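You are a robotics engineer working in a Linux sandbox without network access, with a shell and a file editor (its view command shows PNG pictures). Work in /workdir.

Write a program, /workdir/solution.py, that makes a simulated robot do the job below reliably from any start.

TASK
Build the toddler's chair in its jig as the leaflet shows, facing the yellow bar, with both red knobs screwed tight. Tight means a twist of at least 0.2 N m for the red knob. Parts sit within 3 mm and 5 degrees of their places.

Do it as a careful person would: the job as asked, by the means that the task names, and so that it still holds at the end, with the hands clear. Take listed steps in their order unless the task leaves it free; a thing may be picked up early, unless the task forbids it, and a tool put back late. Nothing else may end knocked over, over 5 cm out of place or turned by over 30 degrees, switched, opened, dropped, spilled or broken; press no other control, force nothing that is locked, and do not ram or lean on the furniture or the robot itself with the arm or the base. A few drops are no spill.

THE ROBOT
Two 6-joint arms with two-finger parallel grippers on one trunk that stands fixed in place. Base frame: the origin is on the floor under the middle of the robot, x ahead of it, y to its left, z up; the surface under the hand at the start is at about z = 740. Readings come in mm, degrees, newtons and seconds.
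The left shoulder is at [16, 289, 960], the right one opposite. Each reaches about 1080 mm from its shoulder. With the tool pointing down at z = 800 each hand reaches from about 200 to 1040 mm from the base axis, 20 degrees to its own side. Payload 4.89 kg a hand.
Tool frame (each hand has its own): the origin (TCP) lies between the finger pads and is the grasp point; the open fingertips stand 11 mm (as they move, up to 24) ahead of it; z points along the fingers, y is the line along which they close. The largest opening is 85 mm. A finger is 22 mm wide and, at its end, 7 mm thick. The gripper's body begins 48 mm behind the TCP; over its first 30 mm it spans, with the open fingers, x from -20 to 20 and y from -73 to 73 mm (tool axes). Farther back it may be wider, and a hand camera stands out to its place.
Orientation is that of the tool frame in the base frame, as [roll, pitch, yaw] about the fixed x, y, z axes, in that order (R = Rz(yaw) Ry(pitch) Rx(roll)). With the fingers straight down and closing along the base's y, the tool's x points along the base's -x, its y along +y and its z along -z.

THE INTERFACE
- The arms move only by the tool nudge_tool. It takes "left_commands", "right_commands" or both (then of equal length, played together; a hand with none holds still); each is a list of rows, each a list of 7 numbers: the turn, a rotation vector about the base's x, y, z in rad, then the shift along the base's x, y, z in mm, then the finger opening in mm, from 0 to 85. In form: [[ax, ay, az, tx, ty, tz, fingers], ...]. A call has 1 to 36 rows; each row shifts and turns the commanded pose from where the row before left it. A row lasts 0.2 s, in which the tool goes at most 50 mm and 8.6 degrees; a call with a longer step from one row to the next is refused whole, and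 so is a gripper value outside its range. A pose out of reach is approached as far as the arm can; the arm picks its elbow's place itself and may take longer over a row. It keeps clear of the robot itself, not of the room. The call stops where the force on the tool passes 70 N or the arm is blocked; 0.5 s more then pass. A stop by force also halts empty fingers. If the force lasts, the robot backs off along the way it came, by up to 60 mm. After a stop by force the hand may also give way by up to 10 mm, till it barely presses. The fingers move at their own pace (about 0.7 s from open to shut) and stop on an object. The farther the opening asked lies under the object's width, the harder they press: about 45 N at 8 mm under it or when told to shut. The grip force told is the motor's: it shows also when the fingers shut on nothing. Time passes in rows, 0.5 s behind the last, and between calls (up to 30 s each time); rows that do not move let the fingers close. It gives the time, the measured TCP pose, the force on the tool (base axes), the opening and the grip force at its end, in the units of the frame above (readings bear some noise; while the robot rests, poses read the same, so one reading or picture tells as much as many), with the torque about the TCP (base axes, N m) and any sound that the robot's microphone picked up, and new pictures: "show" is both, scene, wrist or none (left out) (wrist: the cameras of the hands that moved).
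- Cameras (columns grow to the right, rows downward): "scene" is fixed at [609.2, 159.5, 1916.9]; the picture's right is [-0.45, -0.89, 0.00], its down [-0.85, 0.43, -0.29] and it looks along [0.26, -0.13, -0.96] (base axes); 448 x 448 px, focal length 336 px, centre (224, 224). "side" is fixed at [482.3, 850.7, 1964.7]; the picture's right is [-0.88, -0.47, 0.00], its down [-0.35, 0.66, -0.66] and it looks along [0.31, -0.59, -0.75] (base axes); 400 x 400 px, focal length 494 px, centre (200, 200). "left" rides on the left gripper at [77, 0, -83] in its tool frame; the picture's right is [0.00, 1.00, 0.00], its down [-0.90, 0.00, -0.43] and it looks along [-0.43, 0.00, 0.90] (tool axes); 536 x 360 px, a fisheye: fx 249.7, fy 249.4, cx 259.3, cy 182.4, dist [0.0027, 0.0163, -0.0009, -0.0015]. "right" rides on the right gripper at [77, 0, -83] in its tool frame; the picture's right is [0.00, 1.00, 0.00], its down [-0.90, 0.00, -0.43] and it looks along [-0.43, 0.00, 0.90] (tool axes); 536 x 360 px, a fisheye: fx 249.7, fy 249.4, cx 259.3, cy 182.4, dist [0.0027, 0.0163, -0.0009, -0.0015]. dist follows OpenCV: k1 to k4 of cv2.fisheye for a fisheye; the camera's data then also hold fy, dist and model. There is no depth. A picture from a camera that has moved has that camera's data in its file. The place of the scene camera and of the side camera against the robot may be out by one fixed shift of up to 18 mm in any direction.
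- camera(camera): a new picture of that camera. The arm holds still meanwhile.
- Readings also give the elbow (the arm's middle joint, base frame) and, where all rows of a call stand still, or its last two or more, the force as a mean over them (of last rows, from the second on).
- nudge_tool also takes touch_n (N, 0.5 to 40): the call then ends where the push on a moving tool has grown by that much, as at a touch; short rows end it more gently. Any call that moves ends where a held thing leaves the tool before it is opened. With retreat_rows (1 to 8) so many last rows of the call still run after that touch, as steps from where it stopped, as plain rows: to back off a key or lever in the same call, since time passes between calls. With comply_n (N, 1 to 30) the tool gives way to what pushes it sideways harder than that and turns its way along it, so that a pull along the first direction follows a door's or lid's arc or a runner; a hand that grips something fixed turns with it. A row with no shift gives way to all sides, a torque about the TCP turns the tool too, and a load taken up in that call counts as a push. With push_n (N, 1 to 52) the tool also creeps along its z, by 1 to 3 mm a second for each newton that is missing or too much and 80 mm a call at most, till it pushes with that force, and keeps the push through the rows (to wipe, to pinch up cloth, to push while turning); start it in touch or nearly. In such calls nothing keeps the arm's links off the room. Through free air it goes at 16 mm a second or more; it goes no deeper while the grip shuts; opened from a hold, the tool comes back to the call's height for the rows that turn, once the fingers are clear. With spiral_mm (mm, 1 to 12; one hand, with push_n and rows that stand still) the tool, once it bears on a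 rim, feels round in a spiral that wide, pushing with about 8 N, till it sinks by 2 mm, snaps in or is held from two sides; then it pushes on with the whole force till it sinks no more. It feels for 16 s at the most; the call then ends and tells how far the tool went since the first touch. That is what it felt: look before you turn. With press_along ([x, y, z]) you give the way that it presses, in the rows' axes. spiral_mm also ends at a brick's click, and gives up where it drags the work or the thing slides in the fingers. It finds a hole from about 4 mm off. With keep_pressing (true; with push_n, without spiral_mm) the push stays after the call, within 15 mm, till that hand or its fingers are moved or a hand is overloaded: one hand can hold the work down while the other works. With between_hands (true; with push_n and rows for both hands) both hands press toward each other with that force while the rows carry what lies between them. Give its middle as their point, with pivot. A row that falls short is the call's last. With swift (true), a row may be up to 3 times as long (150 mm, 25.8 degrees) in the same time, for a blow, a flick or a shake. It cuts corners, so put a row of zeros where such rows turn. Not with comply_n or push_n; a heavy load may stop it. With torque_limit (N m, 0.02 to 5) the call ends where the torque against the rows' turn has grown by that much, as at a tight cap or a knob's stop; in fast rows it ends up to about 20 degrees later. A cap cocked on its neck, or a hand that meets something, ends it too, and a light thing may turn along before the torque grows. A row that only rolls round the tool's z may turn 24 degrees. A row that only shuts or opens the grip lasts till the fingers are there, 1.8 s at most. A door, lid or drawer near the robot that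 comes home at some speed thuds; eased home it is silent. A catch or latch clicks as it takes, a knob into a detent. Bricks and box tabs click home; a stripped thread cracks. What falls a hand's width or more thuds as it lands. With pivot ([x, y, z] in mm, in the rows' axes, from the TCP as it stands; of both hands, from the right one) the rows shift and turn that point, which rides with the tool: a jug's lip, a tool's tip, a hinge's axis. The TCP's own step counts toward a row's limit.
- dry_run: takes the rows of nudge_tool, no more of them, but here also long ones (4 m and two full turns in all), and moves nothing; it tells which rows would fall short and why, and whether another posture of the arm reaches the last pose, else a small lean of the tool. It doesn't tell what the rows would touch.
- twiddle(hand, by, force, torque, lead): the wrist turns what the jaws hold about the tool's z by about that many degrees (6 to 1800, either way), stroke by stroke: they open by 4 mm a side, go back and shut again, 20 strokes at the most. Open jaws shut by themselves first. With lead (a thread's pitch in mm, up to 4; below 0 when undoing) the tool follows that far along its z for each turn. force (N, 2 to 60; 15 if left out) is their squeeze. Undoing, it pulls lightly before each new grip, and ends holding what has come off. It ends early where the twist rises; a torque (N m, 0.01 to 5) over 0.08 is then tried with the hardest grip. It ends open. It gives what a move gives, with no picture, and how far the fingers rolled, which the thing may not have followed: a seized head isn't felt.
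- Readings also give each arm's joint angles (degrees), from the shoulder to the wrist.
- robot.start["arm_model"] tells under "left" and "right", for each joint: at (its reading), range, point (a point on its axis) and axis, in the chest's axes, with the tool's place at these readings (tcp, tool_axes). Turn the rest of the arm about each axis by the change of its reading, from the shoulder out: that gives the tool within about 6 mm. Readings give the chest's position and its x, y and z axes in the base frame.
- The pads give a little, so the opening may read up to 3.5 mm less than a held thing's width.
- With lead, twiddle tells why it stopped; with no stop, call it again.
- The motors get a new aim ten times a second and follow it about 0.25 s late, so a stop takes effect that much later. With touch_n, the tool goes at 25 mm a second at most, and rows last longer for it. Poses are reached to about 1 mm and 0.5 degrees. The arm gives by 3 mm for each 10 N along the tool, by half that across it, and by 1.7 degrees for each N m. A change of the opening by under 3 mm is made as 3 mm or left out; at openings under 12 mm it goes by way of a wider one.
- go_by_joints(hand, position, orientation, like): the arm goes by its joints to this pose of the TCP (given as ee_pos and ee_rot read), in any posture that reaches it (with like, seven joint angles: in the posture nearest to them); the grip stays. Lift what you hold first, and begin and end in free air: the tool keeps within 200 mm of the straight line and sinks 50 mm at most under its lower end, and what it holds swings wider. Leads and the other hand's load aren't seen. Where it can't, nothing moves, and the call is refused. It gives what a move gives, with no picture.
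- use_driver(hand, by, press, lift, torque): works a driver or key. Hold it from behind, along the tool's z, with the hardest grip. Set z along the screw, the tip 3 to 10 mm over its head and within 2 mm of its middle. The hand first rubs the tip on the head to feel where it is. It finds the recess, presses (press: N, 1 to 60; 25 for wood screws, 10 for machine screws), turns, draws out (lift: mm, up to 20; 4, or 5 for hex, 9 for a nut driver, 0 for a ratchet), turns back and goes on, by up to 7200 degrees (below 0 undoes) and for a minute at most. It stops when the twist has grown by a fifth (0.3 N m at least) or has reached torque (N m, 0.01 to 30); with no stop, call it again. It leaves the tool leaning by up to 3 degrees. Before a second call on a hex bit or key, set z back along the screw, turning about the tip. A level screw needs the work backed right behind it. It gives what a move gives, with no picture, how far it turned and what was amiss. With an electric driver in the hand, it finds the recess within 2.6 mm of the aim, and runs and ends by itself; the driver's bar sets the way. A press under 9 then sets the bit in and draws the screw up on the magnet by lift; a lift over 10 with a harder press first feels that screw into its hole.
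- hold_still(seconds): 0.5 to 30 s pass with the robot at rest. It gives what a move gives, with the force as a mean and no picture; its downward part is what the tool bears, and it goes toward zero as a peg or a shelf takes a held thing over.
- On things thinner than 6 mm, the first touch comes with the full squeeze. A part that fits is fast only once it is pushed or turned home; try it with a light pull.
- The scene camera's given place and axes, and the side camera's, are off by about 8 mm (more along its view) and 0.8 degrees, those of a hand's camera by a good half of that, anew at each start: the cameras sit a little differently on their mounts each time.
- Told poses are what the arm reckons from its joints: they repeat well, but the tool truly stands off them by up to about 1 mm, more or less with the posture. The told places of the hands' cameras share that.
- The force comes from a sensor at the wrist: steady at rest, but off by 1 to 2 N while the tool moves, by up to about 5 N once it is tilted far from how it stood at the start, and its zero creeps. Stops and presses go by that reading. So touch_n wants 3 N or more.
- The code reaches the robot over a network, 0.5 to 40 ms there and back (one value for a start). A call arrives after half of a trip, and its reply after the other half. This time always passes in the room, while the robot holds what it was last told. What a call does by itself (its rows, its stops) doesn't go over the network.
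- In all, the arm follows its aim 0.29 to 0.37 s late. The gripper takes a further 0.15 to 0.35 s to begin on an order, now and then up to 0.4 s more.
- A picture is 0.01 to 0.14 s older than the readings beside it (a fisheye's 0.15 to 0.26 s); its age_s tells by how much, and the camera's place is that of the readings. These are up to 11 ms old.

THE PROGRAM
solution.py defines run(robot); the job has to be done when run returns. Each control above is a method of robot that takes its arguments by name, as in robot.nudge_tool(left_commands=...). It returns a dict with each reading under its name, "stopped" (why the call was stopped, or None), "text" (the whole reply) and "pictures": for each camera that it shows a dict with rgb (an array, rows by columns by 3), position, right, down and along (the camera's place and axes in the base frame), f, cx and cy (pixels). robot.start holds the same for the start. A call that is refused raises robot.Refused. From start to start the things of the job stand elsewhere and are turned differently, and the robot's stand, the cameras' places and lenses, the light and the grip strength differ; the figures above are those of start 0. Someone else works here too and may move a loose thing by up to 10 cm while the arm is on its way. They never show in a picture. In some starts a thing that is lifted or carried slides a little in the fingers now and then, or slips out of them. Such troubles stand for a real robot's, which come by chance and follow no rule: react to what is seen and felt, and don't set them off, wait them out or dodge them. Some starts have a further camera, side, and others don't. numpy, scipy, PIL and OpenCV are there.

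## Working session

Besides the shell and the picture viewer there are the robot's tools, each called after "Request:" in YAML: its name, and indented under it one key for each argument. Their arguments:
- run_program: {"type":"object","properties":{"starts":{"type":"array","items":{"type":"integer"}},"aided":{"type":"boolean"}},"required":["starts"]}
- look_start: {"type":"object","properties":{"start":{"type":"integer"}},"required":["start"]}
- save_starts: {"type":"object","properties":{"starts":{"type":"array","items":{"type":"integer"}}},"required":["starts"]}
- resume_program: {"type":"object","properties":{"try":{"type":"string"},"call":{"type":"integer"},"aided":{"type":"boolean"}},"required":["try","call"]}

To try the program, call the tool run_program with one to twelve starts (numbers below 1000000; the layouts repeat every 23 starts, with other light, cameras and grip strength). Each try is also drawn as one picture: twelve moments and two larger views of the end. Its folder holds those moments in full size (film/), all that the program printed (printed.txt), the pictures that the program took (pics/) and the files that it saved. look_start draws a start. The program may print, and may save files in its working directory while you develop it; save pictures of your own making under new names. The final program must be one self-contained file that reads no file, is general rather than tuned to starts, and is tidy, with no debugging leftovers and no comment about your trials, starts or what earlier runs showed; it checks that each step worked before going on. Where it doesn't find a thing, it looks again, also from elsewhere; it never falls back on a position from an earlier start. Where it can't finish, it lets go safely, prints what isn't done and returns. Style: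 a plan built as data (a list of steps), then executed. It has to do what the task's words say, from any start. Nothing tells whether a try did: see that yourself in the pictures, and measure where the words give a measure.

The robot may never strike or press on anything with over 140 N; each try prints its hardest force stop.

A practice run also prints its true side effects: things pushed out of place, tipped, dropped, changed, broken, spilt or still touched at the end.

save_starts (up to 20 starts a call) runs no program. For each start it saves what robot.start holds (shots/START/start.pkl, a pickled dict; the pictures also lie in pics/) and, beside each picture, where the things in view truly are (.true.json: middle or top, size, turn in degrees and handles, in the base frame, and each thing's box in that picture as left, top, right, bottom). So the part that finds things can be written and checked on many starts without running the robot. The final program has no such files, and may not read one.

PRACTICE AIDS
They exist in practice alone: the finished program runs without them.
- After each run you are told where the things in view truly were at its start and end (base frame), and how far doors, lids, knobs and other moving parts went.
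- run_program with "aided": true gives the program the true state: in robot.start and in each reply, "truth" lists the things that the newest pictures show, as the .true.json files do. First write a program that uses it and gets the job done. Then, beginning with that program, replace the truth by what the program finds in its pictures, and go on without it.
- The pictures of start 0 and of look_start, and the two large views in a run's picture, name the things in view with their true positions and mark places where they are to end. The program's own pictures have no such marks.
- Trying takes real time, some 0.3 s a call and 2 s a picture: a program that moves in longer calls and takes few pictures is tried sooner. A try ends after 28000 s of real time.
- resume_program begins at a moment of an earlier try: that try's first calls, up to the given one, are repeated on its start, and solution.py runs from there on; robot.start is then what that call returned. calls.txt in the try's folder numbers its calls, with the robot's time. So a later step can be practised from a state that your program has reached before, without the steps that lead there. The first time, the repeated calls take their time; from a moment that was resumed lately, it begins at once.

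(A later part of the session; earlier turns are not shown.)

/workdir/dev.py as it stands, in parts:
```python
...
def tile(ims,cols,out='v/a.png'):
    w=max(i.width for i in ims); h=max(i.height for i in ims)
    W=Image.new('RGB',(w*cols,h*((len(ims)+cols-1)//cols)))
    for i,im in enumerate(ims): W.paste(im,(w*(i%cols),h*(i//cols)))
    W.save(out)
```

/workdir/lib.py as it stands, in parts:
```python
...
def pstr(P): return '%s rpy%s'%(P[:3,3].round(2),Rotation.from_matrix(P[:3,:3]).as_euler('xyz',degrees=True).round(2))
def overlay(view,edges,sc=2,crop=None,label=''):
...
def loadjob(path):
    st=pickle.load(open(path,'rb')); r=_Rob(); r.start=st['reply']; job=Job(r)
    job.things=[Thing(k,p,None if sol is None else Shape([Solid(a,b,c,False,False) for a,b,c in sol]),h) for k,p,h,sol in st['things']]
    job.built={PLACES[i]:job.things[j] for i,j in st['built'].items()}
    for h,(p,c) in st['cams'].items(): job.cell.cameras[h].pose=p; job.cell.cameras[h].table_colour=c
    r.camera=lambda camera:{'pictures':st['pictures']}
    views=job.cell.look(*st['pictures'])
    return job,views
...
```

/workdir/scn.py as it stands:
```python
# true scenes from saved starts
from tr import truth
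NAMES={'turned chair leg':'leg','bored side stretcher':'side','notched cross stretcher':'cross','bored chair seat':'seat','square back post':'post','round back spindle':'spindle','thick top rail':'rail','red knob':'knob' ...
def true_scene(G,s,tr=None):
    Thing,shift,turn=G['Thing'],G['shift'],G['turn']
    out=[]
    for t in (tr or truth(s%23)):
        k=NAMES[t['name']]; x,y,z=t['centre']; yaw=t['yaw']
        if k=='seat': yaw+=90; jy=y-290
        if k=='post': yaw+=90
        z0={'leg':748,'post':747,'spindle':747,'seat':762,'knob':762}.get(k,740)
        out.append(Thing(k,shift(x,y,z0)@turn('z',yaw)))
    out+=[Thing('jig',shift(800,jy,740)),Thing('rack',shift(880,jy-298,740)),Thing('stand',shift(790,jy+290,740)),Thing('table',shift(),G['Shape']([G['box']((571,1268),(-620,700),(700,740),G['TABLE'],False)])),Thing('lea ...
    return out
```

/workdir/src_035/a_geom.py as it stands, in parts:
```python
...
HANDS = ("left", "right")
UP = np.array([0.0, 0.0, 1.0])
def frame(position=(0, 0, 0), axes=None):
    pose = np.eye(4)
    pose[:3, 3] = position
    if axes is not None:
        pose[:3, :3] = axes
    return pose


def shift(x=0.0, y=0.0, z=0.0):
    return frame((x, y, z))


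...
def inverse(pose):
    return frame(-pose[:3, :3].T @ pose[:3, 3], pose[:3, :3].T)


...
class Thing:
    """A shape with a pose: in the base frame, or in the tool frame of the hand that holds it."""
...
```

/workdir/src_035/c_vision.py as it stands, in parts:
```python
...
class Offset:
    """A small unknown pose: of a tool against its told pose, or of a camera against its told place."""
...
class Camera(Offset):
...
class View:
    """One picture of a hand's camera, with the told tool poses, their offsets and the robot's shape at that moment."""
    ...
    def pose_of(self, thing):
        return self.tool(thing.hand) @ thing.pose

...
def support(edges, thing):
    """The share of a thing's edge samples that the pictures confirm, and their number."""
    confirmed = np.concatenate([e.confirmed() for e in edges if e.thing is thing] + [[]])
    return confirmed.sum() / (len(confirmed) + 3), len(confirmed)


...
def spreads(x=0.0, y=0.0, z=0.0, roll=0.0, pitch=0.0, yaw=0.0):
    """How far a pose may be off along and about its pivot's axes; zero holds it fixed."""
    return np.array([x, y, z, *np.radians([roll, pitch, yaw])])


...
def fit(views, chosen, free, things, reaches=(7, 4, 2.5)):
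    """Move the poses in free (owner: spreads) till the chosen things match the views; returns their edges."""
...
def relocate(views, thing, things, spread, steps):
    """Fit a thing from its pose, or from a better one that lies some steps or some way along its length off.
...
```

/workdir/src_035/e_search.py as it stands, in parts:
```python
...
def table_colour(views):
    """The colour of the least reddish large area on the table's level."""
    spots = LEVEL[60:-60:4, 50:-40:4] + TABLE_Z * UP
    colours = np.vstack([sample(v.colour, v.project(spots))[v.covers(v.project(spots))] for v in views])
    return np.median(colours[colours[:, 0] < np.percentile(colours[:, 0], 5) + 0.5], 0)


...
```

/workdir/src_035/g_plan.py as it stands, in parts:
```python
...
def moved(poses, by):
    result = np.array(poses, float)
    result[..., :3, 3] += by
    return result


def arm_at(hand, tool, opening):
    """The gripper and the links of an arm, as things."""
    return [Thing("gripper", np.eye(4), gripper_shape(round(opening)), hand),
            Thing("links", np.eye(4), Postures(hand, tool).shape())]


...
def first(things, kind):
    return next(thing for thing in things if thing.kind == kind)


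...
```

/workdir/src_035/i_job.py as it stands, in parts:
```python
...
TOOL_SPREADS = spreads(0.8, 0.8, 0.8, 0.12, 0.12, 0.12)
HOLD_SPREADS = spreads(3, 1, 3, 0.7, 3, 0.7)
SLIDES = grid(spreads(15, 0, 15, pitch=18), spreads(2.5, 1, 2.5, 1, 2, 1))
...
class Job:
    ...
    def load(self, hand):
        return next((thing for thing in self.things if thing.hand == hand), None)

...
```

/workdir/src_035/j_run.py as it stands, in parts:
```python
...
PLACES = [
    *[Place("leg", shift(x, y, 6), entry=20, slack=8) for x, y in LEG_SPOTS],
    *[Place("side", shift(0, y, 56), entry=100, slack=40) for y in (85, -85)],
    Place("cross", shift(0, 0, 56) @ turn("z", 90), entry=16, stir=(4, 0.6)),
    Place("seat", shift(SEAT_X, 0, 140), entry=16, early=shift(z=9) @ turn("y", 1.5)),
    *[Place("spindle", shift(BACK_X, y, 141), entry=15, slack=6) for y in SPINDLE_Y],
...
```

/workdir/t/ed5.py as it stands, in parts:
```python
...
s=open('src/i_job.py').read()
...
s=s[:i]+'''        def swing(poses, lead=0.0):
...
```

```bash
cd /workdir && ls runs/035_start205/pics | sed -n 1,400p | awk 'NR%2==0' | tr '\n' ' ' | fold -w 200 | tail -14; cat t/tp.py; cat lib.py
```

```text
g 039_left.png 055_left.png 059_left.png 062_left.png 074_left.png 078_left.png 081_left.png 089_left.png 090_right.png 095_left.png 096_right.png 099_left.png 1000_left.png 1002_left.png 1004_left.pn
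g 1006_left.png 1008_left.png 100_right.png 1011_right.png 1013_right.png 1015_right.png 1017_right.png 1019_right.png 1022_left.png 1024_left.png 1026_left.png 1029_left.png 1031_left.png 1034_left.p
ng 1038_left.png 1041_left.png 1049_left.png 1051_left.png 1053_left.png 1055_left.png 1057_left.png 105_left.png 1060_right.png 1062_right.png 1064_right.png 1066_right.png 1068_right.png 1071_left.p
ng 1073_left.png 1075_left.png 1078_left.png 107_left.png 1080_left.png 1083_left.png 1086_left.png 1088_left.png 1090_left.png 1092_left.png 1094_left.png 1098_right.png 1100_right.png 1102_right.png
 1104_right.png 1106_right.png 1109_left.png 1112_left.png 1114_left.png 1117_left.png 1120_left.png 1122_left.png 1125_right.png 1127_right.png 1129_right.png 1133_left.png 1135_left.png 1145_left.pn
g 1147_left.png 1150_left.png 1152_left.png 1154_left.png 1157_right.png 1159_right.png 1161_right.png 1163_right.png 1165_right.png 1168_left.png 116_left.png 1171_left.png 1173_left.png 1176_left.pn
g 1178_left.png 117_right.png 1181_left.png 1184_right.png 1186_right.png 1189_right.png 1192_left.png 1194_left.png 1196_left.png 1198_left.png 1200_left.png 1203_right.png 1206_right.png 1208_right.
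png 1210_right.png 1212_right.png 1215_left.png 1218_left.png 121_left.png 1220_left.png 1223_left.png 1225_left.png 1227_left.png 122_right.png 1231_left.png 1233_left.png 1236_left.png 1239_right.pn
g 1241_right.png 1244_right.png 1249_left.png 1251_left.png 1256_left.png 1259_left.png 1261_left.png 1263_left.png 1265_left.png 1268_right.png 126_left.png 1270_right.png 1272_right.png 1274_right.p
ng 1276_right.png 1279_left.png 127_right.png 1281_left.png 1285_left.png 1289_right.png 1291_right.png 1294_right.png 1297_left.png 1299_left.png 1301_left.png 1303_left.png 1305_left.png 1308_right.
png 1310_right.png 1312_right.png 1314_right.png 1316_right.png 1320_left.png 1323_left.png 1325_left.png 1328_left.png 1330_left.png 1333_left.png 1336_right.png 1339_right.png 1341_right.png 1346_le
ft.png 1348_left.png 134_right.png 1358_left.png 1362_left.png 1364_left.png 1366_left.png 1368_left.png 136_right.png 1370_left.png 1373_right.png 1375_right.png 1377_right.png 1379_right.png 1381_ri
ght.png 1385_right.png 1388_right.png 1390_right.png 1393_left.png 1395_left.png 1397_left.png 1399_left.png 1401_left.png 1404_right.png 1406_right.png 1408_right.png 1410_right.png 1412_right.png 14
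15_right.png 1418_right.png 1421_right.png import sys,glob
from PIL import Image,ImageDraw
from dev import tile
run,a,b=sys.argv[1],int(sys.argv[2]),int(sys.argv[3]); sc=float(sys.argv[4]) if len(sys.argv)>4 else 0.75
fs=sorted((int(f.split('/')[-1].split('_')[0]),f) for f in glob.glob(f'runs/{run}/pics/*.png'))
ims=[]
for n,f in fs:
    if a<=n<=b:
        im=Image.open(f).convert('RGB').rotate(180); im=im.resize((int(im.width*sc),int(im.height*sc))); ImageDraw.Draw(im).text((3,3),f.split('/')[-1],fill=(255,0,255)); ims.append(im)
tile(ims,int(1620//ims[0].width))
import glob,pickle,time
for _f in sorted(glob.glob('/workdir/src/[a-y]_*.py')): exec(compile(open(_f).read(),_f,'exec'))
from PIL import Image, ImageDraw
from dev import tile
import scn
def true_scene(s,tr=None): return scn.true_scene(globals(),s,tr)
def mkview(pic,cam,state,cams,offsets=None):
    tools={h:frame(state[h+'_ee_pos'],Rotation.from_euler('xyz',state[h+'_ee_rot'],degrees=True).as_matrix()) for h in HANDS}
    robot=[Thing('robot',np.eye(4),gripper_shape(round(max(0,state[h+'_finger_gap']))),h) for h in HANDS]+[Thing('robot',np.eye(4),Postures(h,tools[h]).shape()) for h in HANDS]
    return View(pic,cam,cams[cam],tools,offsets or {h:Offset() for h in HANDS},robot)
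def loadview(path,cams):
    r=pickle.load(open(path,'rb')); cam=list(r['pictures'])[0]
    return mkview(r['pictures'][cam],cam,r['state'],cams)
def survey(s,run='017'):
    cams={h:Camera() for h in HANDS}
    views=[mkview(*list(r['pictures'].items())[0][::-1],r['state'],cams) for r in pickle.load(open(f'runs/{run}_start{s}/survey.pkl','rb'))]
    return cams,views
def T(kind,x,y,z,yaw=0): return Thing(kind,shift(x,y,z)@turn('z',yaw))
def pstr(P): return '%s rpy%s'%(P[:3,3].round(2),Rotation.from_matrix(P[:3,:3]).as_euler('xyz',degrees=True).round(2))
def overlay(view,edges,sc=2,crop=None,label=''):
    im=Image.fromarray(np.asarray(view.picture['rgb'])); im=im.resize((int(im.width*sc),int(im.height*sc)),Image.BICUBIC); d=ImageDraw.Draw(im)
    for e in edges:
        if e.view is not view or not len(e.local): continue
        px=(view.project(e.points())+0.5)*sc; m=e.misses()
        for p,mi,w in zip(px,m,e.weight):
            c=(0,0,255) if w<0.05 else (0,255,0) if abs(mi)<0.6 else (255,140,0) if abs(mi)<1.3 else (255,0,0)
            d.rectangle([p[0]-1,p[1]-1,p[0],p[1]],fill=c)
    if crop: im=im.crop([c*sc for c in crop])
    im=im.rotate(180)
    ImageDraw.Draw(im).text((4,4),label,fill=(255,0,255))
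    return im
np.set_printoptions(suppress=True,linewidth=170,precision=2)
class _Rob:
    class Refused(Exception): pass
def loadjob(path):
    st=pickle.load(open(path,'rb')); r=_Rob(); r.start=st['reply']; job=Job(r)
    job.things=[Thing(k,p,None if sol is None else Shape([Solid(a,b,c,False,False) for a,b,c in sol]),h) for k,p,h,sol in st['things']]
    job.built={PLACES[i]:job.things[j] for i,j in st['built'].items()}
    for h,(p,c) in st['cams'].items(): job.cell.cameras[h].pose=p; job.cell.cameras[h].table_colour=c
    r.camera=lambda camera:{'pictures':st['pictures']}
    views=job.cell.look(*st['pictures'])
    return job,views
def loadsurvey(run,last):
    """job and the (up to) ten survey views that end with look number last"""
    fs=sorted(f for f in glob.glob(f'runs/{run}/look*.pkl') if int(f[-8:-4])<=last)[-10:]
    job,_=loadjob(fs[-1]); views=[]
    for f in fs:
        st=pickle.load(open(f,'rb')); job.cell.reply=st['reply']; job.cell.robot.camera=lambda camera:{'pictures':st['pictures']}
        views+=job.cell.look(*st['pictures'])
    return job,views
def crop_about(view,thing,r=90):
    c=view.project(apply(view.pose_of(thing),thing.shape.body.middle)); c=np.clip(c,(r,r),(536-r,360-r)); return [int(c[0]-r),int(c[1]-r),int(c[0]+r),int(c[1]+r)]
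def show(views,thing,things,cols=5):
    E=edges_of(views,[thing],things if thing in things else things+[thing])
    for e in E: e.match(2.5)
    tile([overlay(v,E,1.7,crop_about(v,thing)) for v in views],cols)
```

```bash
cd /workdir && export PYTHONPATH=$PYTHONPATH:/workdir/t && ./py t/tp.py 035_start205 482 496 1.0
```

```text
(no output)
```

View /workdir/v/a.png

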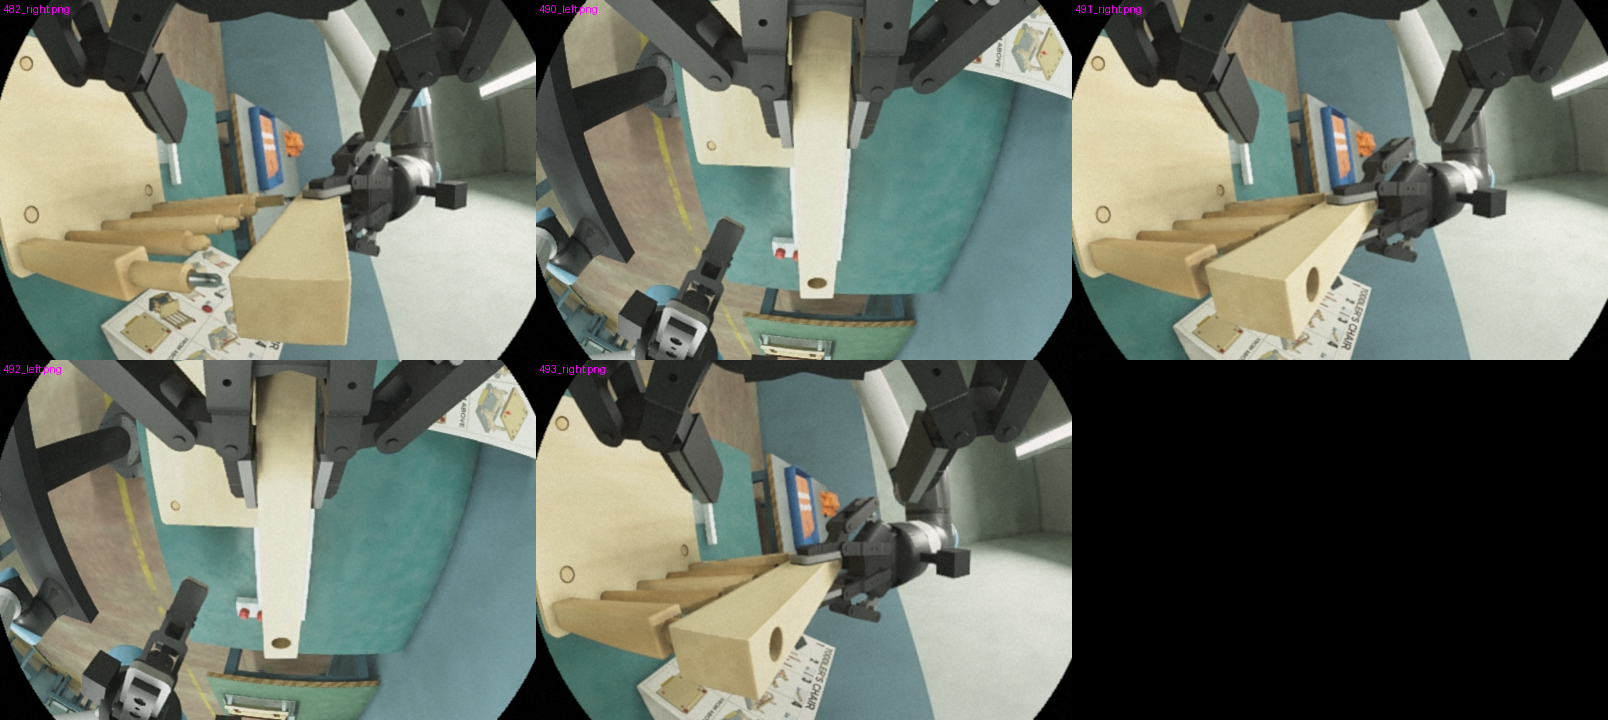

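```bash
cd /workdir && cat runs/035_start205/pics/491_right.json; ls runs/035_start205/pics | sort -n | awk -F_ '$1>=470 && $1<=515' | grep png | tr '\n' ' '; cat src/c_vision.py
```

```text
{"position": [861.7, -130.2, 1139.1], "right": [-0.1308, -0.2248, -0.9655], "down": [-0.9894, 0.0908, 0.1129], "along": [0.0623, 0.9702, -0.2343], "f": 249.7, "cx": 259.3, "cy": 182.4, "fy": 249.4, "dist": [0.0027, 0.0163, -0.0009, -0.0015], "model": "fisheye", "age_s": 0.236}475_left.png 476_right.png 478_left.png 479_right.png 481_left.png 482_right.png 490_left.png 491_right.png 492_left.png 493_right.png 499_left.png 500_right.png 501_left.png 502_right.png 505_left.png 506_right.png 508_left.png 509_right.png 511_left.png 512_right.png 

# ---------------------------------------------------------------------------
# Vision: the edges of the shapes are fitted to the colour edges of pictures
# ---------------------------------------------------------------------------

# Ranges of log red/green, log blue/green and log green, counted from the colour of the table.
LOOKS = {WOOD: ((0.72, 1.3), (-0.95, -0.03), (-1.0, 9)), TABLE: ((-9, 0.28), (-0.2, 0.08), (-2.3, 0.7)),
         GREY: ((0.33, 0.7), (0.07, 0.3), (-1.4, 0.4)), WHITE: ((0.55, 0.95), (-0.05, 0.25), (0.0, 9)),
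         YELLOW: ((0.6, 1.3), (-9, -0.95), (-0.7, 9)), RED: ((1.45, 9), (-0.6, 0.3), (-3, 1))}
LOOK_SLACK = (0.1, 0.06, 0.4)


class Offset:
    """A small unknown pose: of a tool against its told pose, or of a camera against its told place."""

    def __init__(self):
        self.pose = np.eye(4)


class Camera(Offset):
    table_colour = None


class View:
    """One picture of a hand's camera, with the told tool poses, their offsets and the robot's shape at that moment."""

    def __init__(self, picture, hand, camera, tools, offsets, robot):
        self.picture, self.hand, self.camera = picture, hand, camera
        self.tools, self.offsets, self.robot = tools, offsets, robot
        axes = np.array([picture["right"], picture["down"], picture["along"]], float).T
        self.mount = inverse(tools[hand]) @ frame(picture["position"], Rotation.from_matrix(axes).as_matrix())
        self.light = cv2.GaussianBlur((np.asarray(picture["rgb"], np.float32) / 255) ** 2.2, (0, 0), 0.6)
        red, green, blue = np.log(self.light + 0.004).transpose(2, 0, 1)
        self.colour = np.dstack([red - green, blue - green, green])

    def likeness(self):
        """How much each pixel looks like each material."""
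        colour = self.colour - self.camera.table_colour
        burnt = self.light[..., 1] > 0.97
        colour[burnt, 1] = np.minimum(colour[burnt, 1], -0.04)
        likeness = np.ones(colour.shape[:2] + (UNKNOWN + 1,), np.float32)
        for material, ranges in LOOKS.items():
            low, high = np.array(ranges, np.float32).T
            beyond = np.maximum(np.maximum(low - colour, colour - high), 0) / np.float32(LOOK_SLACK)
            likeness[..., material] = np.exp(-dot(beyond, beyond))
        return likeness

    def imagined(self, tools, offsets, robot):
        """The same camera with the arms elsewhere, to foresee what it would show."""
        view = copy.copy(self)
        view.tools, view.offsets, view.robot = tools, offsets, robot
        return view

    def tool(self, hand):
        return np.eye(4) if hand is None else self.tools[hand] @ self.offsets[hand].pose

    def eye(self):
        return self.tool(self.hand) @ self.mount @ self.camera.pose

    def pose_of(self, thing):
        return self.tool(thing.hand) @ thing.pose

    def bend(self, angle):
        return angle * np.polyval([*self.picture["dist"][::-1], 1.0], np.minimum(angle, 1.5) ** 2)

    def project(self, points):
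        p, local = self.picture, apply(inverse(self.eye()), points)
        radius = np.hypot(local[..., 0], local[..., 1]) + 1e-9
        scale = self.bend(np.arctan2(radius, local[..., 2])) / radius
        return local[..., :2] * scale[..., None] * (p["f"], p["fy"]) + (p["cx"], p["cy"])

    def rays(self, pixels):
        p, angles = self.picture, np.linspace(0, 1.5, 150)
        flat = (pixels - (p["cx"], p["cy"])) / (p["f"], p["fy"])
        angle = np.interp(np.linalg.norm(flat, axis=-1), self.bend(angles), angles)[..., None]
        return np.concatenate([np.sin(angle) * unit(flat), np.cos(angle)], -1) @ self.eye()[:3, :3].T

    def covers(self, pixels, margin=4):
        (height, width), x, y = self.light.shape[:2], pixels[..., 0], pixels[..., 1]
        in_circle = np.hypot(x - self.picture["cx"], y - self.picture["cy"]) < 1.04 * self.picture["f"] - margin
        return in_circle & (x >= margin) & (y >= margin) & (x < width - 1 - margin) & (y < height - 1 - margin)

    def looks_like(self, pixels, material):
        height, width = self.light.shape[:2]
        x, y = np.clip(pixels[..., 0] + 0.5, 0, width - 1), np.clip(pixels[..., 1] + 0.5, 0, height - 1)
        return self.likeness[y.astype(int), x.astype(int), material]


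def sample(image, pixels):
    """The image at a two-dimensional array of pixels."""
    return cv2.remap(image, np.asarray(pixels, np.float32), None, cv2.INTER_LINEAR, borderMode=cv2.BORDER_REPLICATE)


class Expected:
    """What a view should show, given the things that are known."""

    def __init__(self, view, things):
        self.things = list(things) + view.robot
        posed = [(thing, view.pose_of(thing)) for thing in self.things]
        self.solids, self.holes = Solids(posed), Solids(posed, holes=True)
        self.eye = view.eye()[:3, 3]

    def along(self, rays):
        """Distance, index of the thing, material and shade that each ray meets."""
        distance, index, facing = self.solids.cast(self.eye, rays)
        owner = np.where(index < 0, -1, self.solids.owner[index])
        material = np.where(index < 0, UNKNOWN, self.solids.material[index])
        points = self.eye + rays * (np.minimum(distance, 1e5)[:, None] + 0.05)
        for thing in np.intersect1d(owner, self.holes.owner):
            which = np.flatnonzero(owner == thing)
            material[which[self.holes.distances(points[which], self.holes.owner == thing).min(0) < 0]] = HOLE
        return distance, owner, material, np.select([material == HOLE, material == RED], [-2.0, 0.0], facing)


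class Evidence:
    """Where the views show some materials that the known things do not account for, and where they show none."""

    def __init__(self, views, things, materials, step=3):
        self.materials, self.step, self.maps = materials, step, []
        for view in views:
            height, width = view.light.shape[:2]
            pixels = np.stack(np.meshgrid(np.arange(0, width, step), np.arange(0, height, step)), -1)
            rays = view.rays(pixels).reshape(-1, 3)
            depth, _, known, shade = (a.reshape(pixels.shape[:2]) for a in Expected(view, things).along(rays))
            telling, looks = self.judge(view, pixels, known, shade)
            depth = np.float32(np.where(telling & view.covers(pixels), depth, 0))
            self.maps.append((view, rays, cv2.erode(depth, np.ones((3, 3))), looks))

    def judge(self, view, pixels, known, _):
        """Which pixels can tell anything, and how much each speaks for a thing."""
        looks = np.max([view.looks_like(pixels, material) for material in self.materials], 0)
        return np.isin(known, without(LOOKS, *self.materials)), looks * (1 - view.looks_like(pixels, known))

    def at(self, points):
        """For a table of points: the weight of the views that speak for each, and of all that see it."""
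        ayes, votes = np.zeros((2, *points.shape[:2]), np.float32)
        for view, _, depth, looks in self.maps:
            pixels, away = view.project(points) / self.step, np.linalg.norm(points - view.eye()[:3, 3], axis=2)
            weight = (sample(depth, pixels) > 0.96 * away) * np.minimum(400 / away, 2) ** 2
            ayes += weight * sample(looks, pixels)
            votes += weight
        return ayes, votes

    def gain(self, thing):
        """By how many pixels the views are better explained with the thing, and how many it covers."""
        covered = []
        for view, rays, depth, looks in self.maps:
            distance = Solids([(thing, view.pose_of(thing))]).cast(view.eye()[:3, 3], rays)[0]
            covered += list(looks.ravel()[distance < depth.ravel()])
        return (2 * sum(covered) - len(covered)) * self.step ** 2, len(covered) * self.step ** 2


class Shading(Evidence):
    """Where the views show narrow dark marks on level faces, as from a thing of the same material that lies there."""

    def judge(self, view, pixels, known, shade):
        marks = cv2.morphologyEx(np.log(view.light[..., 2] + 0.004), cv2.MORPH_BLACKHAT, np.ones((23, 23)))
        return np.isin(known, self.materials) & (shade > 0.9), np.clip(sample(marks, pixels) / 0.2 - 0.3, 0, 1)


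class Edges:
    """Samples of those edges of a thing that a view should show clearly, and where the picture has them."""

    def __init__(self, view, thing, expected):
        self.view, self.thing = view, thing
        pose, eye, focal = view.pose_of(thing), expected.eye, view.picture["f"]
        spacing = 4 * max(np.linalg.norm(apply(pose, thing.shape.body.middle) - eye), 110) / focal
        local, tangents = thing.shape.edge_samples(apply(inverse(pose), eye), min(spacing, 8.0))
        keep = view.covers(view.project(apply(pose, local)))
        local, tangents = local[keep], tangents[keep] @ pose[:3, :3].T
        points = apply(pose, local)
        distance, rays = np.linalg.norm(points - eye, axis=1), unit(points - eye)
        across = unit(np.cross(rays, tangents))
        probes = unit(rays + np.array([-1.2, 1.2, -3.2, 3.2])[:, None, None] / focal * across).reshape(-1, 3)
        far, owner, material, shade = (a.reshape(4, -1) for a in expected.along(probes))
        own, slack = owner[:2] == expected.things.index(thing), 5 + 5 * distance / focal
        on_hole = (material[:2] == HOLE).any(0)
        by_shade = (material[0] == material[1]) | on_hole
        keep = (far[:2] > distance - slack).all(0) & (own & (far[:2] < distance + slack)).any(0)
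        keep &= ((material[:2] == material[2:]) & (np.abs(shade[:2] - shade[2:]) < 0.5)).all(0)
        keep &= (material != ROBOT).all(0) & (own.all(0) | ~on_hole)
        keep &= ~by_shade | (np.abs(shade[1] - shade[0]) > 0.5)
        self.local, self.materials, self.on_hole = local[keep], material[:2, keep], on_hole[keep]
        self.brighter = np.where(by_shade, np.sign(shade[1] - shade[0]), 0)[keep]
        self.at_end = np.abs(tangents[keep] @ pose[:3, :3] @ thing.shape.axis) < 0.5
        self.is_crease = (own.all(0) & (material[0] == material[1]))[keep]
        self.found = view.project(points[keep])
        self.weight = np.where(by_shade | (material[:2] == UNKNOWN).any(0), 0.06, 0.3)[keep]
        way = unit(view.project(points[keep] + 0.1 * tangents[keep]) - self.found)
        self.normal = np.c_[-way[:, 1], way[:, 0]]
        self.normal *= np.sign(dot(view.project(points[keep] + 0.1 * across[keep]) - self.found, self.normal))[:, None]

    def points(self):
        return apply(self.view.pose_of(self.thing), self.local)

    def merit(self, pixels):
        """How much the picture looks like each sample's edge at these pixels (places by samples)."""
        before, behind = pixels - 2.3 * self.normal, pixels + 2.3 * self.normal
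        change = np.sqrt(sample(self.view.light, behind)) - np.sqrt(sample(self.view.light, before))
        contrast = np.where(self.brighter == 0, np.linalg.norm(change, axis=-1), 0.58 * self.brighter * change.sum(-1))
        merit = np.sqrt(np.clip(contrast / 0.25, 0, 1))
        for side, material in zip((-self.normal, self.normal), self.materials):
            merit *= 0.12 + 0.88 * np.maximum(*(self.view.looks_like(pixels + k * side, material) for k in (2.3, 3.7)))
        return merit

    def match(self, reach):
        """Find the picture's edge within reach pixels of each sample."""
        pixels = self.view.project(self.points())
        offsets = np.arange(-reach - 1.5, reach + 1.51, 0.5)
        lines = pixels + offsets[:, None, None] * self.normal
        profile = sum(sample(self.view.light, lines + k * self.normal[:, ::-1] * (1, -1)) for k in (-1, 0, 1))
        rise, offsets = np.linalg.norm(profile[4:] - profile[:-4], axis=2), offsets[3:-3]
        before, here, behind = rise[:-2], rise[1:-1], rise[2:]
        merit = np.where((here >= before) & (here > behind), self.merit(lines[3:-3]), 0)
        best = (merit * np.exp(-0.5 * (offsets[:, None] / reach) ** 2)).argmax(0), np.arange(len(pixels))
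        summit = np.clip((before - behind) / np.minimum(before - 2 * here + behind, -1e-6), -1, 1)[best]
        self.found = pixels + (offsets[best[0]] + 0.25 * summit)[:, None] * self.normal
        self.weight = np.clip((merit[best] - 0.2) / 0.5, 0, 1) * np.where(self.is_crease, 0.5, 1.0)

    def misses(self):
        return dot(self.view.project(self.points()) - self.found, self.normal)

    def confirmed(self):
        return (np.abs(self.misses()) < 1.3) & (self.weight > 0.05)

    def movers(self):
        """What moves these samples in the picture: (owner, its pivot in the base frame, sign)."""
        view, thing = self.view, self.thing
        movers = [(thing, view.tool(thing.hand) @ pivot_of(thing), 1),
                  (view.camera, view.tool(view.hand) @ view.mount, -1),
                  (view.offsets[view.hand], view.tools[view.hand], -1)]
        return movers + ([(view.offsets[thing.hand], view.tools[thing.hand], 1)] if thing.hand else [])


def edges_of(views, chosen, things):
    expected = [Expected(view, things) for view in views]
    edges = [Edges(view, thing, scene) for view, scene in zip(views, expected) for thing in chosen]
    return [e for e in edges if len(e.local)]


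def support(edges, thing):
    """The share of a thing's edge samples that the pictures confirm, and their number."""
    confirmed = np.concatenate([e.confirmed() for e in edges if e.thing is thing] + [[]])
    return confirmed.sum() / (len(confirmed) + 3), len(confirmed)


def merit_of(edges, thing, evidence):
    """How well a fitted thing is borne out: by all its edges, by those across its length and by the colour inside."""
    share, (gain, area) = support(edges, thing)[0], evidence.gain(thing)
    ends = np.concatenate([e.confirmed()[e.at_end] for e in edges if e.thing is thing] + [[]])
    return 0.5 * share + 0.2 * ends.sum() / (len(ends) + 8) + 0.3 * gain / (area + 100)


def pivot_of(owner):
    """A loose thing turns about its middle and the base's axes, all else about the frame that carries it."""
    is_loose = isinstance(owner, Thing) and owner.hand is None
    return frame(apply(owner.pose, owner.shape.body.middle)) if is_loose else np.eye(4)


def spreads(x=0.0, y=0.0, z=0.0, roll=0.0, pitch=0.0, yaw=0.0):
    """How far a pose may be off along and about its pivot's axes; zero holds it fixed."""
    return np.array([x, y, z, *np.radians([roll, pitch, yaw])])


def slopes(points, directions, movers, free):
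    """How far the points move along the directions for each spread of the free poses."""
    jacobian = np.zeros((len(points), len(free), 6))
    for owner, pivot, sign in movers:
        if owner in free:
            own = sign * directions @ pivot[:3, :3]
            turning = np.cross(apply(inverse(pivot), points), own)
            jacobian[:, list(free).index(owner)] += np.c_[own, turning] * free[owner]
    return jacobian.reshape(len(points), -1)


def equations(edges, free, tolerance):
    """The normal equations for the free poses; misses over tolerance pixels count little."""
    system, pull = np.eye(6 * len(free)), np.zeros(6 * len(free))
    for e in edges:
        points = e.points()
        nudged = e.view.project(points + 0.02 * np.vstack([np.zeros(3), np.eye(3)])[:, None])
        jacobian = slopes(points, dot(nudged[1:] - nudged[0], e.normal).T / 0.02, e.movers(), free)
        miss = dot(nudged[0] - e.found, e.normal)
        weight = e.weight / (1 + (miss / tolerance) ** 2) ** 2
        system += jacobian.T @ (weight[:, None] * jacobian)
        pull -= jacobian.T @ (weight * miss)
    return system, pull


def fit(views, chosen, free, things, reaches=(7, 4, 2.5)):
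    """Move the poses in free (owner: spreads) till the chosen things match the views; returns their edges."""
    spent, edges = np.zeros(6 * len(free)), []
    for reach in reaches:
        edges = edges_of(views, chosen, things)
        for e in edges:
            e.match(reach)
        for scale in (0.6, 0.35, 0.2):
            system, pull = equations(edges, free, max(0.9, scale * reach))
            steps = np.linalg.solve(system, pull - spent)
            spent += steps
            for owner, step in zip(free, steps.reshape(-1, 6)):
                pivot = pivot_of(owner)
                owner.pose = pivot @ twist(step * free[owner]) @ inverse(pivot) @ owner.pose
    return edges


def doubt(edges, part, free):
    """How far off a fit to these edges would still leave the held part, in mm."""
    view = edges[0].view
    points = np.repeat(apply(view.pose_of(part), part.shape.body.centres), 3, 0)
    movers = [(part, view.tool(part.hand), 1), (view.offsets[part.hand], view.tools[part.hand], 1)]
    jacobian = slopes(points, np.resize(np.diag([1, 1, 0.2]), points.shape), movers, free)
    return math.sqrt(3 * np.mean(dot(jacobian @ np.linalg.inv(equations(edges, free, 1.0)[0]), jacobian)))


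def placed(poses, points):
    return points @ poses[:, :3, :3].transpose(0, 2, 1) + poses[:, None, :3, 3]


def stepped(thing, steps):
    """The poses of a thing after steps (shift and rotation vector about its pivot)."""
    pivot = pivot_of(thing)
    return pivot @ twist(steps) @ inverse(pivot) @ thing.pose


def sweep(views, thing, things, evidence, steps):
    """The poses after those steps that suit the edges best and that cover the evidence best."""
    poses = stepped(thing, steps)
    held = views[0].tool(thing.hand) @ poses
    merits = np.zeros(len(steps))
    for e in edges_of(views, [thing], things):
        pixels = e.view.project(placed(held, e.local))
        merits += (e.merit(pixels) * e.view.covers(pixels)).sum(1)
    ayes, votes = evidence.at(placed(held, thing.shape.core))
    return poses[merits.argmax()], poses[(2 * ayes - votes).sum(1).argmax()]


def relocate(views, thing, things, spread, steps):
    """Fit a thing from its pose, or from a better one that lies some steps or some way along its length off.

    Returns the share of its edges that the views confirm.
    """
    evidence = Evidence(views, without(things, thing), materials_of(thing.kind), 2)

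    def attempt(pose, handicap):
        thing.pose = pose
        edges = fit(views, [thing], {thing: spread}, things)
        return merit_of(edges, thing, evidence) - handicap, support(edges, thing)[0], thing.pose

    swept = sweep(views, thing, things, evidence, steps)
    best = max(attempt(thing.pose, 0), *(attempt(pose, 0.02) for pose in swept), key=lambda result: result[0])
    can_slide = thing.hand or abs(thing.pose[2, :3] @ thing.shape.axis) < 0.5
    count = 0 if not can_slide else 12 if thing.kind in BARS else 2 if thing.kind in PEGS else 0
    along = [attempt(best[2] @ frame(7.5 * k * thing.shape.axis), 0.05) for k in range(-count, count + 1) if k]
    _, share, thing.pose = max([best, *along], key=lambda result: result[0])
    return share


def grid(extent, step):
    """All steps within extent (spreads) at the given spacing."""
    axes = [np.linspace(-e, e, 1 + 2 * round(e / s)) if e else [0.0] for e, s in zip(extent, step)]
    return np.array(list(itertools.product(*axes)))
```

```bash
cd /workdir && cat > t/r205.py <<'E'
from lib import *
import json
d='runs/035_start205/pics/'
job0,v0=loadjob(sorted(glob.glob('runs/031_start55/look*.pkl'))[20])
mount=v0[0].mount
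def pic(n,h):
    p=json.load(open(f'{d}{n}_{h}.json')); p['rgb']=np.asarray(Image.open(f'{d}{n}_{h}.png').convert('RGB')); return p
def tool(p):
    axes=np.array([p['right'],p['down'],p['along']],float).T
    return frame(p['position'],Rotation.from_matrix(axes).as_matrix())@inverse(mount)
for n in (475,478,481,490,492,499,501,505,508,511):
    print(n,pstr(tool(pic(n,'left'))))
E
./py t/r205.py; ls shots | tr '\n' ' '; grep -h -i "jig" -A6 shots/21/*scene*.true.json 2>/dev/null | head -20
```

```text
475 [ 898.47   67.4  1132.2 ] rpy[179.93 -55.28 -90.07]
478 [ 897.64   68.94 1128.56] rpy[174.11 -55.38 -85.17]
481 [ 897.94   68.73 1130.25] rpy[170.73 -55.54 -81.84]
490 [ 898.25   68.49 1092.3 ] rpy[169.98 -55.15 -81.84]
492 [ 898.28   68.41 1092.09] rpy[170.   -55.14 -81.85]
499 [ 896.38   67.65 1091.1 ] rpy[169.84 -55.59 -81.38]
501 [ 896.4    67.59 1090.91] rpy[169.85 -55.62 -81.4 ]
505 [ 895.5    66.95 1090.6 ] rpy[172.17 -56.11 -83.1 ]
508 [ 897.02   68.11 1090.36] rpy[172.95 -56.86 -83.67]
511 [ 897.64   69.   1091.12] rpy[175.3  -57.04 -85.77]
0 1 10 11 12 13 14 15 16 17 18 19 2 20 21 22 23 24 25 26 27 28 29 3 30 31 32 33 34 35 36 37 38 39 4 5 6 7 8 9 
```

Request:
save_starts:
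  starts: [205]

```text
shots/205: start.pkl, pics/000_scene.true.json, pics/000_right.true.json, pics/000_left.true.json, pics/000_side.true.json
```

```bash
cd /workdir && python -c "
import json
for t in json.load(open('shots/205/pics/000_scene.true.json')) if isinstance(json.load(open('shots/205/pics/000_scene.true.json')),list) else json.load(open('shots/205/pics/000_scene.true.json'))['things']:
    if 'jig' in t['name'] or 'rail' in t['name']: print(t)
"
cat >> t/r205.py <<'E'
cams={h:Camera() for h in HANDS}
def views(n):
    ps={'left':pic(n,'left'),'right':pic(n+1,'right')}; tools={h:tool(p) for h,p in ps.items()}; offs={h:Offset() for h in HANDS}
    robot=arm_at('left',tools['left'],24)+arm_at('right',tools['right'],85)
    return [View(p,h,cams[h],tools,offs,robot) for h,p in ps.items()]
for h in HANDS:
    cams[h].table_colour=table_colour([View(pic('%03d'%n,h),h,cams[h],{k:tool(pic('%03d'%n,h)) for k in HANDS},{k:Offset() for k in HANDS},[]) for n in [int(f.split('/')[-1].split('_')[0]) for f in sorted(glob.glob(d+'0[0-2]?_%s.png'%h))][1:6]])
import sys
jy=float(sys.argv[1])
jig=Thing('jig',shift(800,jy,740)); things=[jig]+[Thing(p.kind,jig.pose@p.home) for p in PLACES[:-3]]
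home=jig.pose@PLACES[-3].home
V={n:views(n) for n in (475,478,481,490,492,499,501,505,508,511)}
marks=things[-6:]
free={**{c:spreads(4,4,4,.5,.5,.5) for c in cams.values()},**{o:TOOL_SPREADS for n in (475,478,481) for o in V[n][0].offsets.values()}}
fit([v for n in (475,478,481) for v in V[n]],marks,free,things,(9,6,4,2.5))
rail=Thing('rail',inverse(V[481][0].tools['left'])@moved(home,60*UP),hand='left'); things.append(rail)
ims=[]
for n in (481,475,478,481,490,492,499,501,505,508,511):
    vs=V[n]; free={o:TOOL_SPREADS for o in vs[0].offsets.values()}; free.update({c:0.5*TOOL_SPREADS for c in cams.values()})
    fit(vs,marks,free,things,(5,3)); s=relocate(vs,rail,things,HOLD_SPREADS,SLIDES); E=fit(vs,marks+[rail],{**free,rail:HOLD_SPREADS},things,(3,2))
    print(n,'%.2f'%s,pstr(inverse(home)@vs[0].pose_of(rail)),'hold',pstr(rail.pose),['%.2f'%support(E,m)[0] for m in marks])
    if n in (481,490,511) and len(ims)<8: ims+=[overlay(v,E,1.5,None,str(n)) for v in vs]
tile(ims[2:],2)
E
```

```text
{'name': 'thick top rail', 'centre': [994.0, 307.0, 757.0], 'size': [232.0, 24.0, 34.0], 'yaw': -89.0, 'tilt': 0, 'foot_top_z': [740.0, 774.0], 'box': [177, 299, 211, 371]}
```

```bash
cd /workdir && cat > /tmp/jy.py <<'E'
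from lib import *
import glob
for f in sorted(glob.glob('runs/*_start21/look*.pkl')+glob.glob('runs/*_start67/look*.pkl'))[-1:]:
    job,v=loadjob(f); print(f,pstr(first(job.things,'jig').pose))
E
cp /tmp/jy.py t/jy.py; ./py t/jy.py
```

```text
runs/031_start67/look1188.pkl [800.23  49.36 740.  ] rpy[ 0.    0.   -0.08]
```

```bash
cd /workdir && ./py t/r205.py 49.4
```

```text
475 [ 898.47   67.4  1132.2 ] rpy[179.93 -55.28 -90.07]
478 [ 897.64   68.94 1128.56] rpy[174.11 -55.38 -85.17]
481 [ 897.94   68.73 1130.25] rpy[170.73 -55.54 -81.84]
490 [ 898.25   68.49 1092.3 ] rpy[169.98 -55.15 -81.84]
492 [ 898.28   68.41 1092.09] rpy[170.   -55.14 -81.85]
499 [ 896.38   67.65 1091.1 ] rpy[169.84 -55.59 -81.38]
501 [ 896.4    67.59 1090.91] rpy[169.85 -55.62 -81.4 ]
505 [ 895.5    66.95 1090.6 ] rpy[172.17 -56.11 -83.1 ]
508 [ 897.02   68.11 1090.36] rpy[172.95 -56.86 -83.67]
511 [ 897.64   69.   1091.12] rpy[175.3  -57.04 -85.77]
481 0.81 [ 0.54 -2.46 59.12] rpy[-0.04 -0.39  0.36] hold [-10.09  -7.34  30.01] rpy[ 174.88   56.3  -179.83] ['0.93', '0.72', '0.74', '0.51', '0.54', '0.50']
475 0.83 [-2.78 -5.14 59.48] rpy[-5.14 -1.13 -0.29] hold [-10.    -7.53  32.43] rpy[ 175.05   56.38 -179.7 ] ['0.93', '0.70', '0.61', '0.55', '0.38', '0.43']
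478 0.73 [-1.28 -3.4  56.82] rpy[-2.2  -1.14 -0.31] hold [-9.57 -7.83 31.8 ] rpy[ 174.76   56.69 -179.62] ['0.94', '0.72', '0.69', '0.46', '0.59', '0.48']
481 0.90 [-1.05 -3.21 58.19] rpy[-0.73  0.2   0.14] hold [-10.41  -8.18  32.21] rpy[ 174.57   55.72 -179.41] ['0.93', '0.83', '0.67', '0.57', '0.45', '0.57']
490 0.75 [-1.23 -2.82 19.03] rpy[ 0.25 -0.1  -0.49] hold [-10.47  -8.12  31.82] rpy[ 175.12   55.7  -179.25] ['0.96', '0.78', '0.70', '0.65', '0.67', '0.77']
492 0.73 [-1.09 -2.62 18.89] rpy[ 0.86 -0.12 -0.5 ] hold [-10.49  -7.84  31.78] rpy[ 175.75   55.72 -179.23] ['0.96', '0.72', '0.70', '0.61', '0.67', '0.77']
499 0.72 [-1.52 -1.66 18.12] rpy[ 0.35  0.13 -0.16] hold [-10.5   -8.24  31.57] rpy[ 175.19   55.87 -179.3 ] ['0.96', '0.78', '0.74', '0.69', '0.67', '0.74']
501 0.70 [-1.7  -1.96 17.82] rpy[ 0.01  0.19 -0.19] hold [-10.58  -8.59  31.62] rpy[ 174.9    55.86 -179.25] ['0.96', '0.72', '0.70', '0.67', '0.67', '0.80']
505 0.71 [-2.23 -1.49 17.74] rpy[-1.38  0.36 -0.01] hold [-10.85  -8.6   31.46] rpy[ 174.91   56.03 -179.19] ['0.96', '0.78', '0.74', '0.63', '0.56', '0.71']
508 0.76 [-1.9  -1.77 17.59] rpy[-0.5   0.98  0.08] hold [-10.82  -7.58  31.9 ] rpy[ 176.2    56.11 -179.36] ['0.96', '0.78', '0.70', '0.68', '0.56', '0.70']
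511 0.75 [-1.77 -1.43 18.83] rpy[ 1.38  1.49 -0.06] hold [-11.01  -5.85  31.95] rpy[ 179.33   55.8  -179.32] ['0.97', '0.72', '0.70', '0.62', '0.56', '0.64']
```

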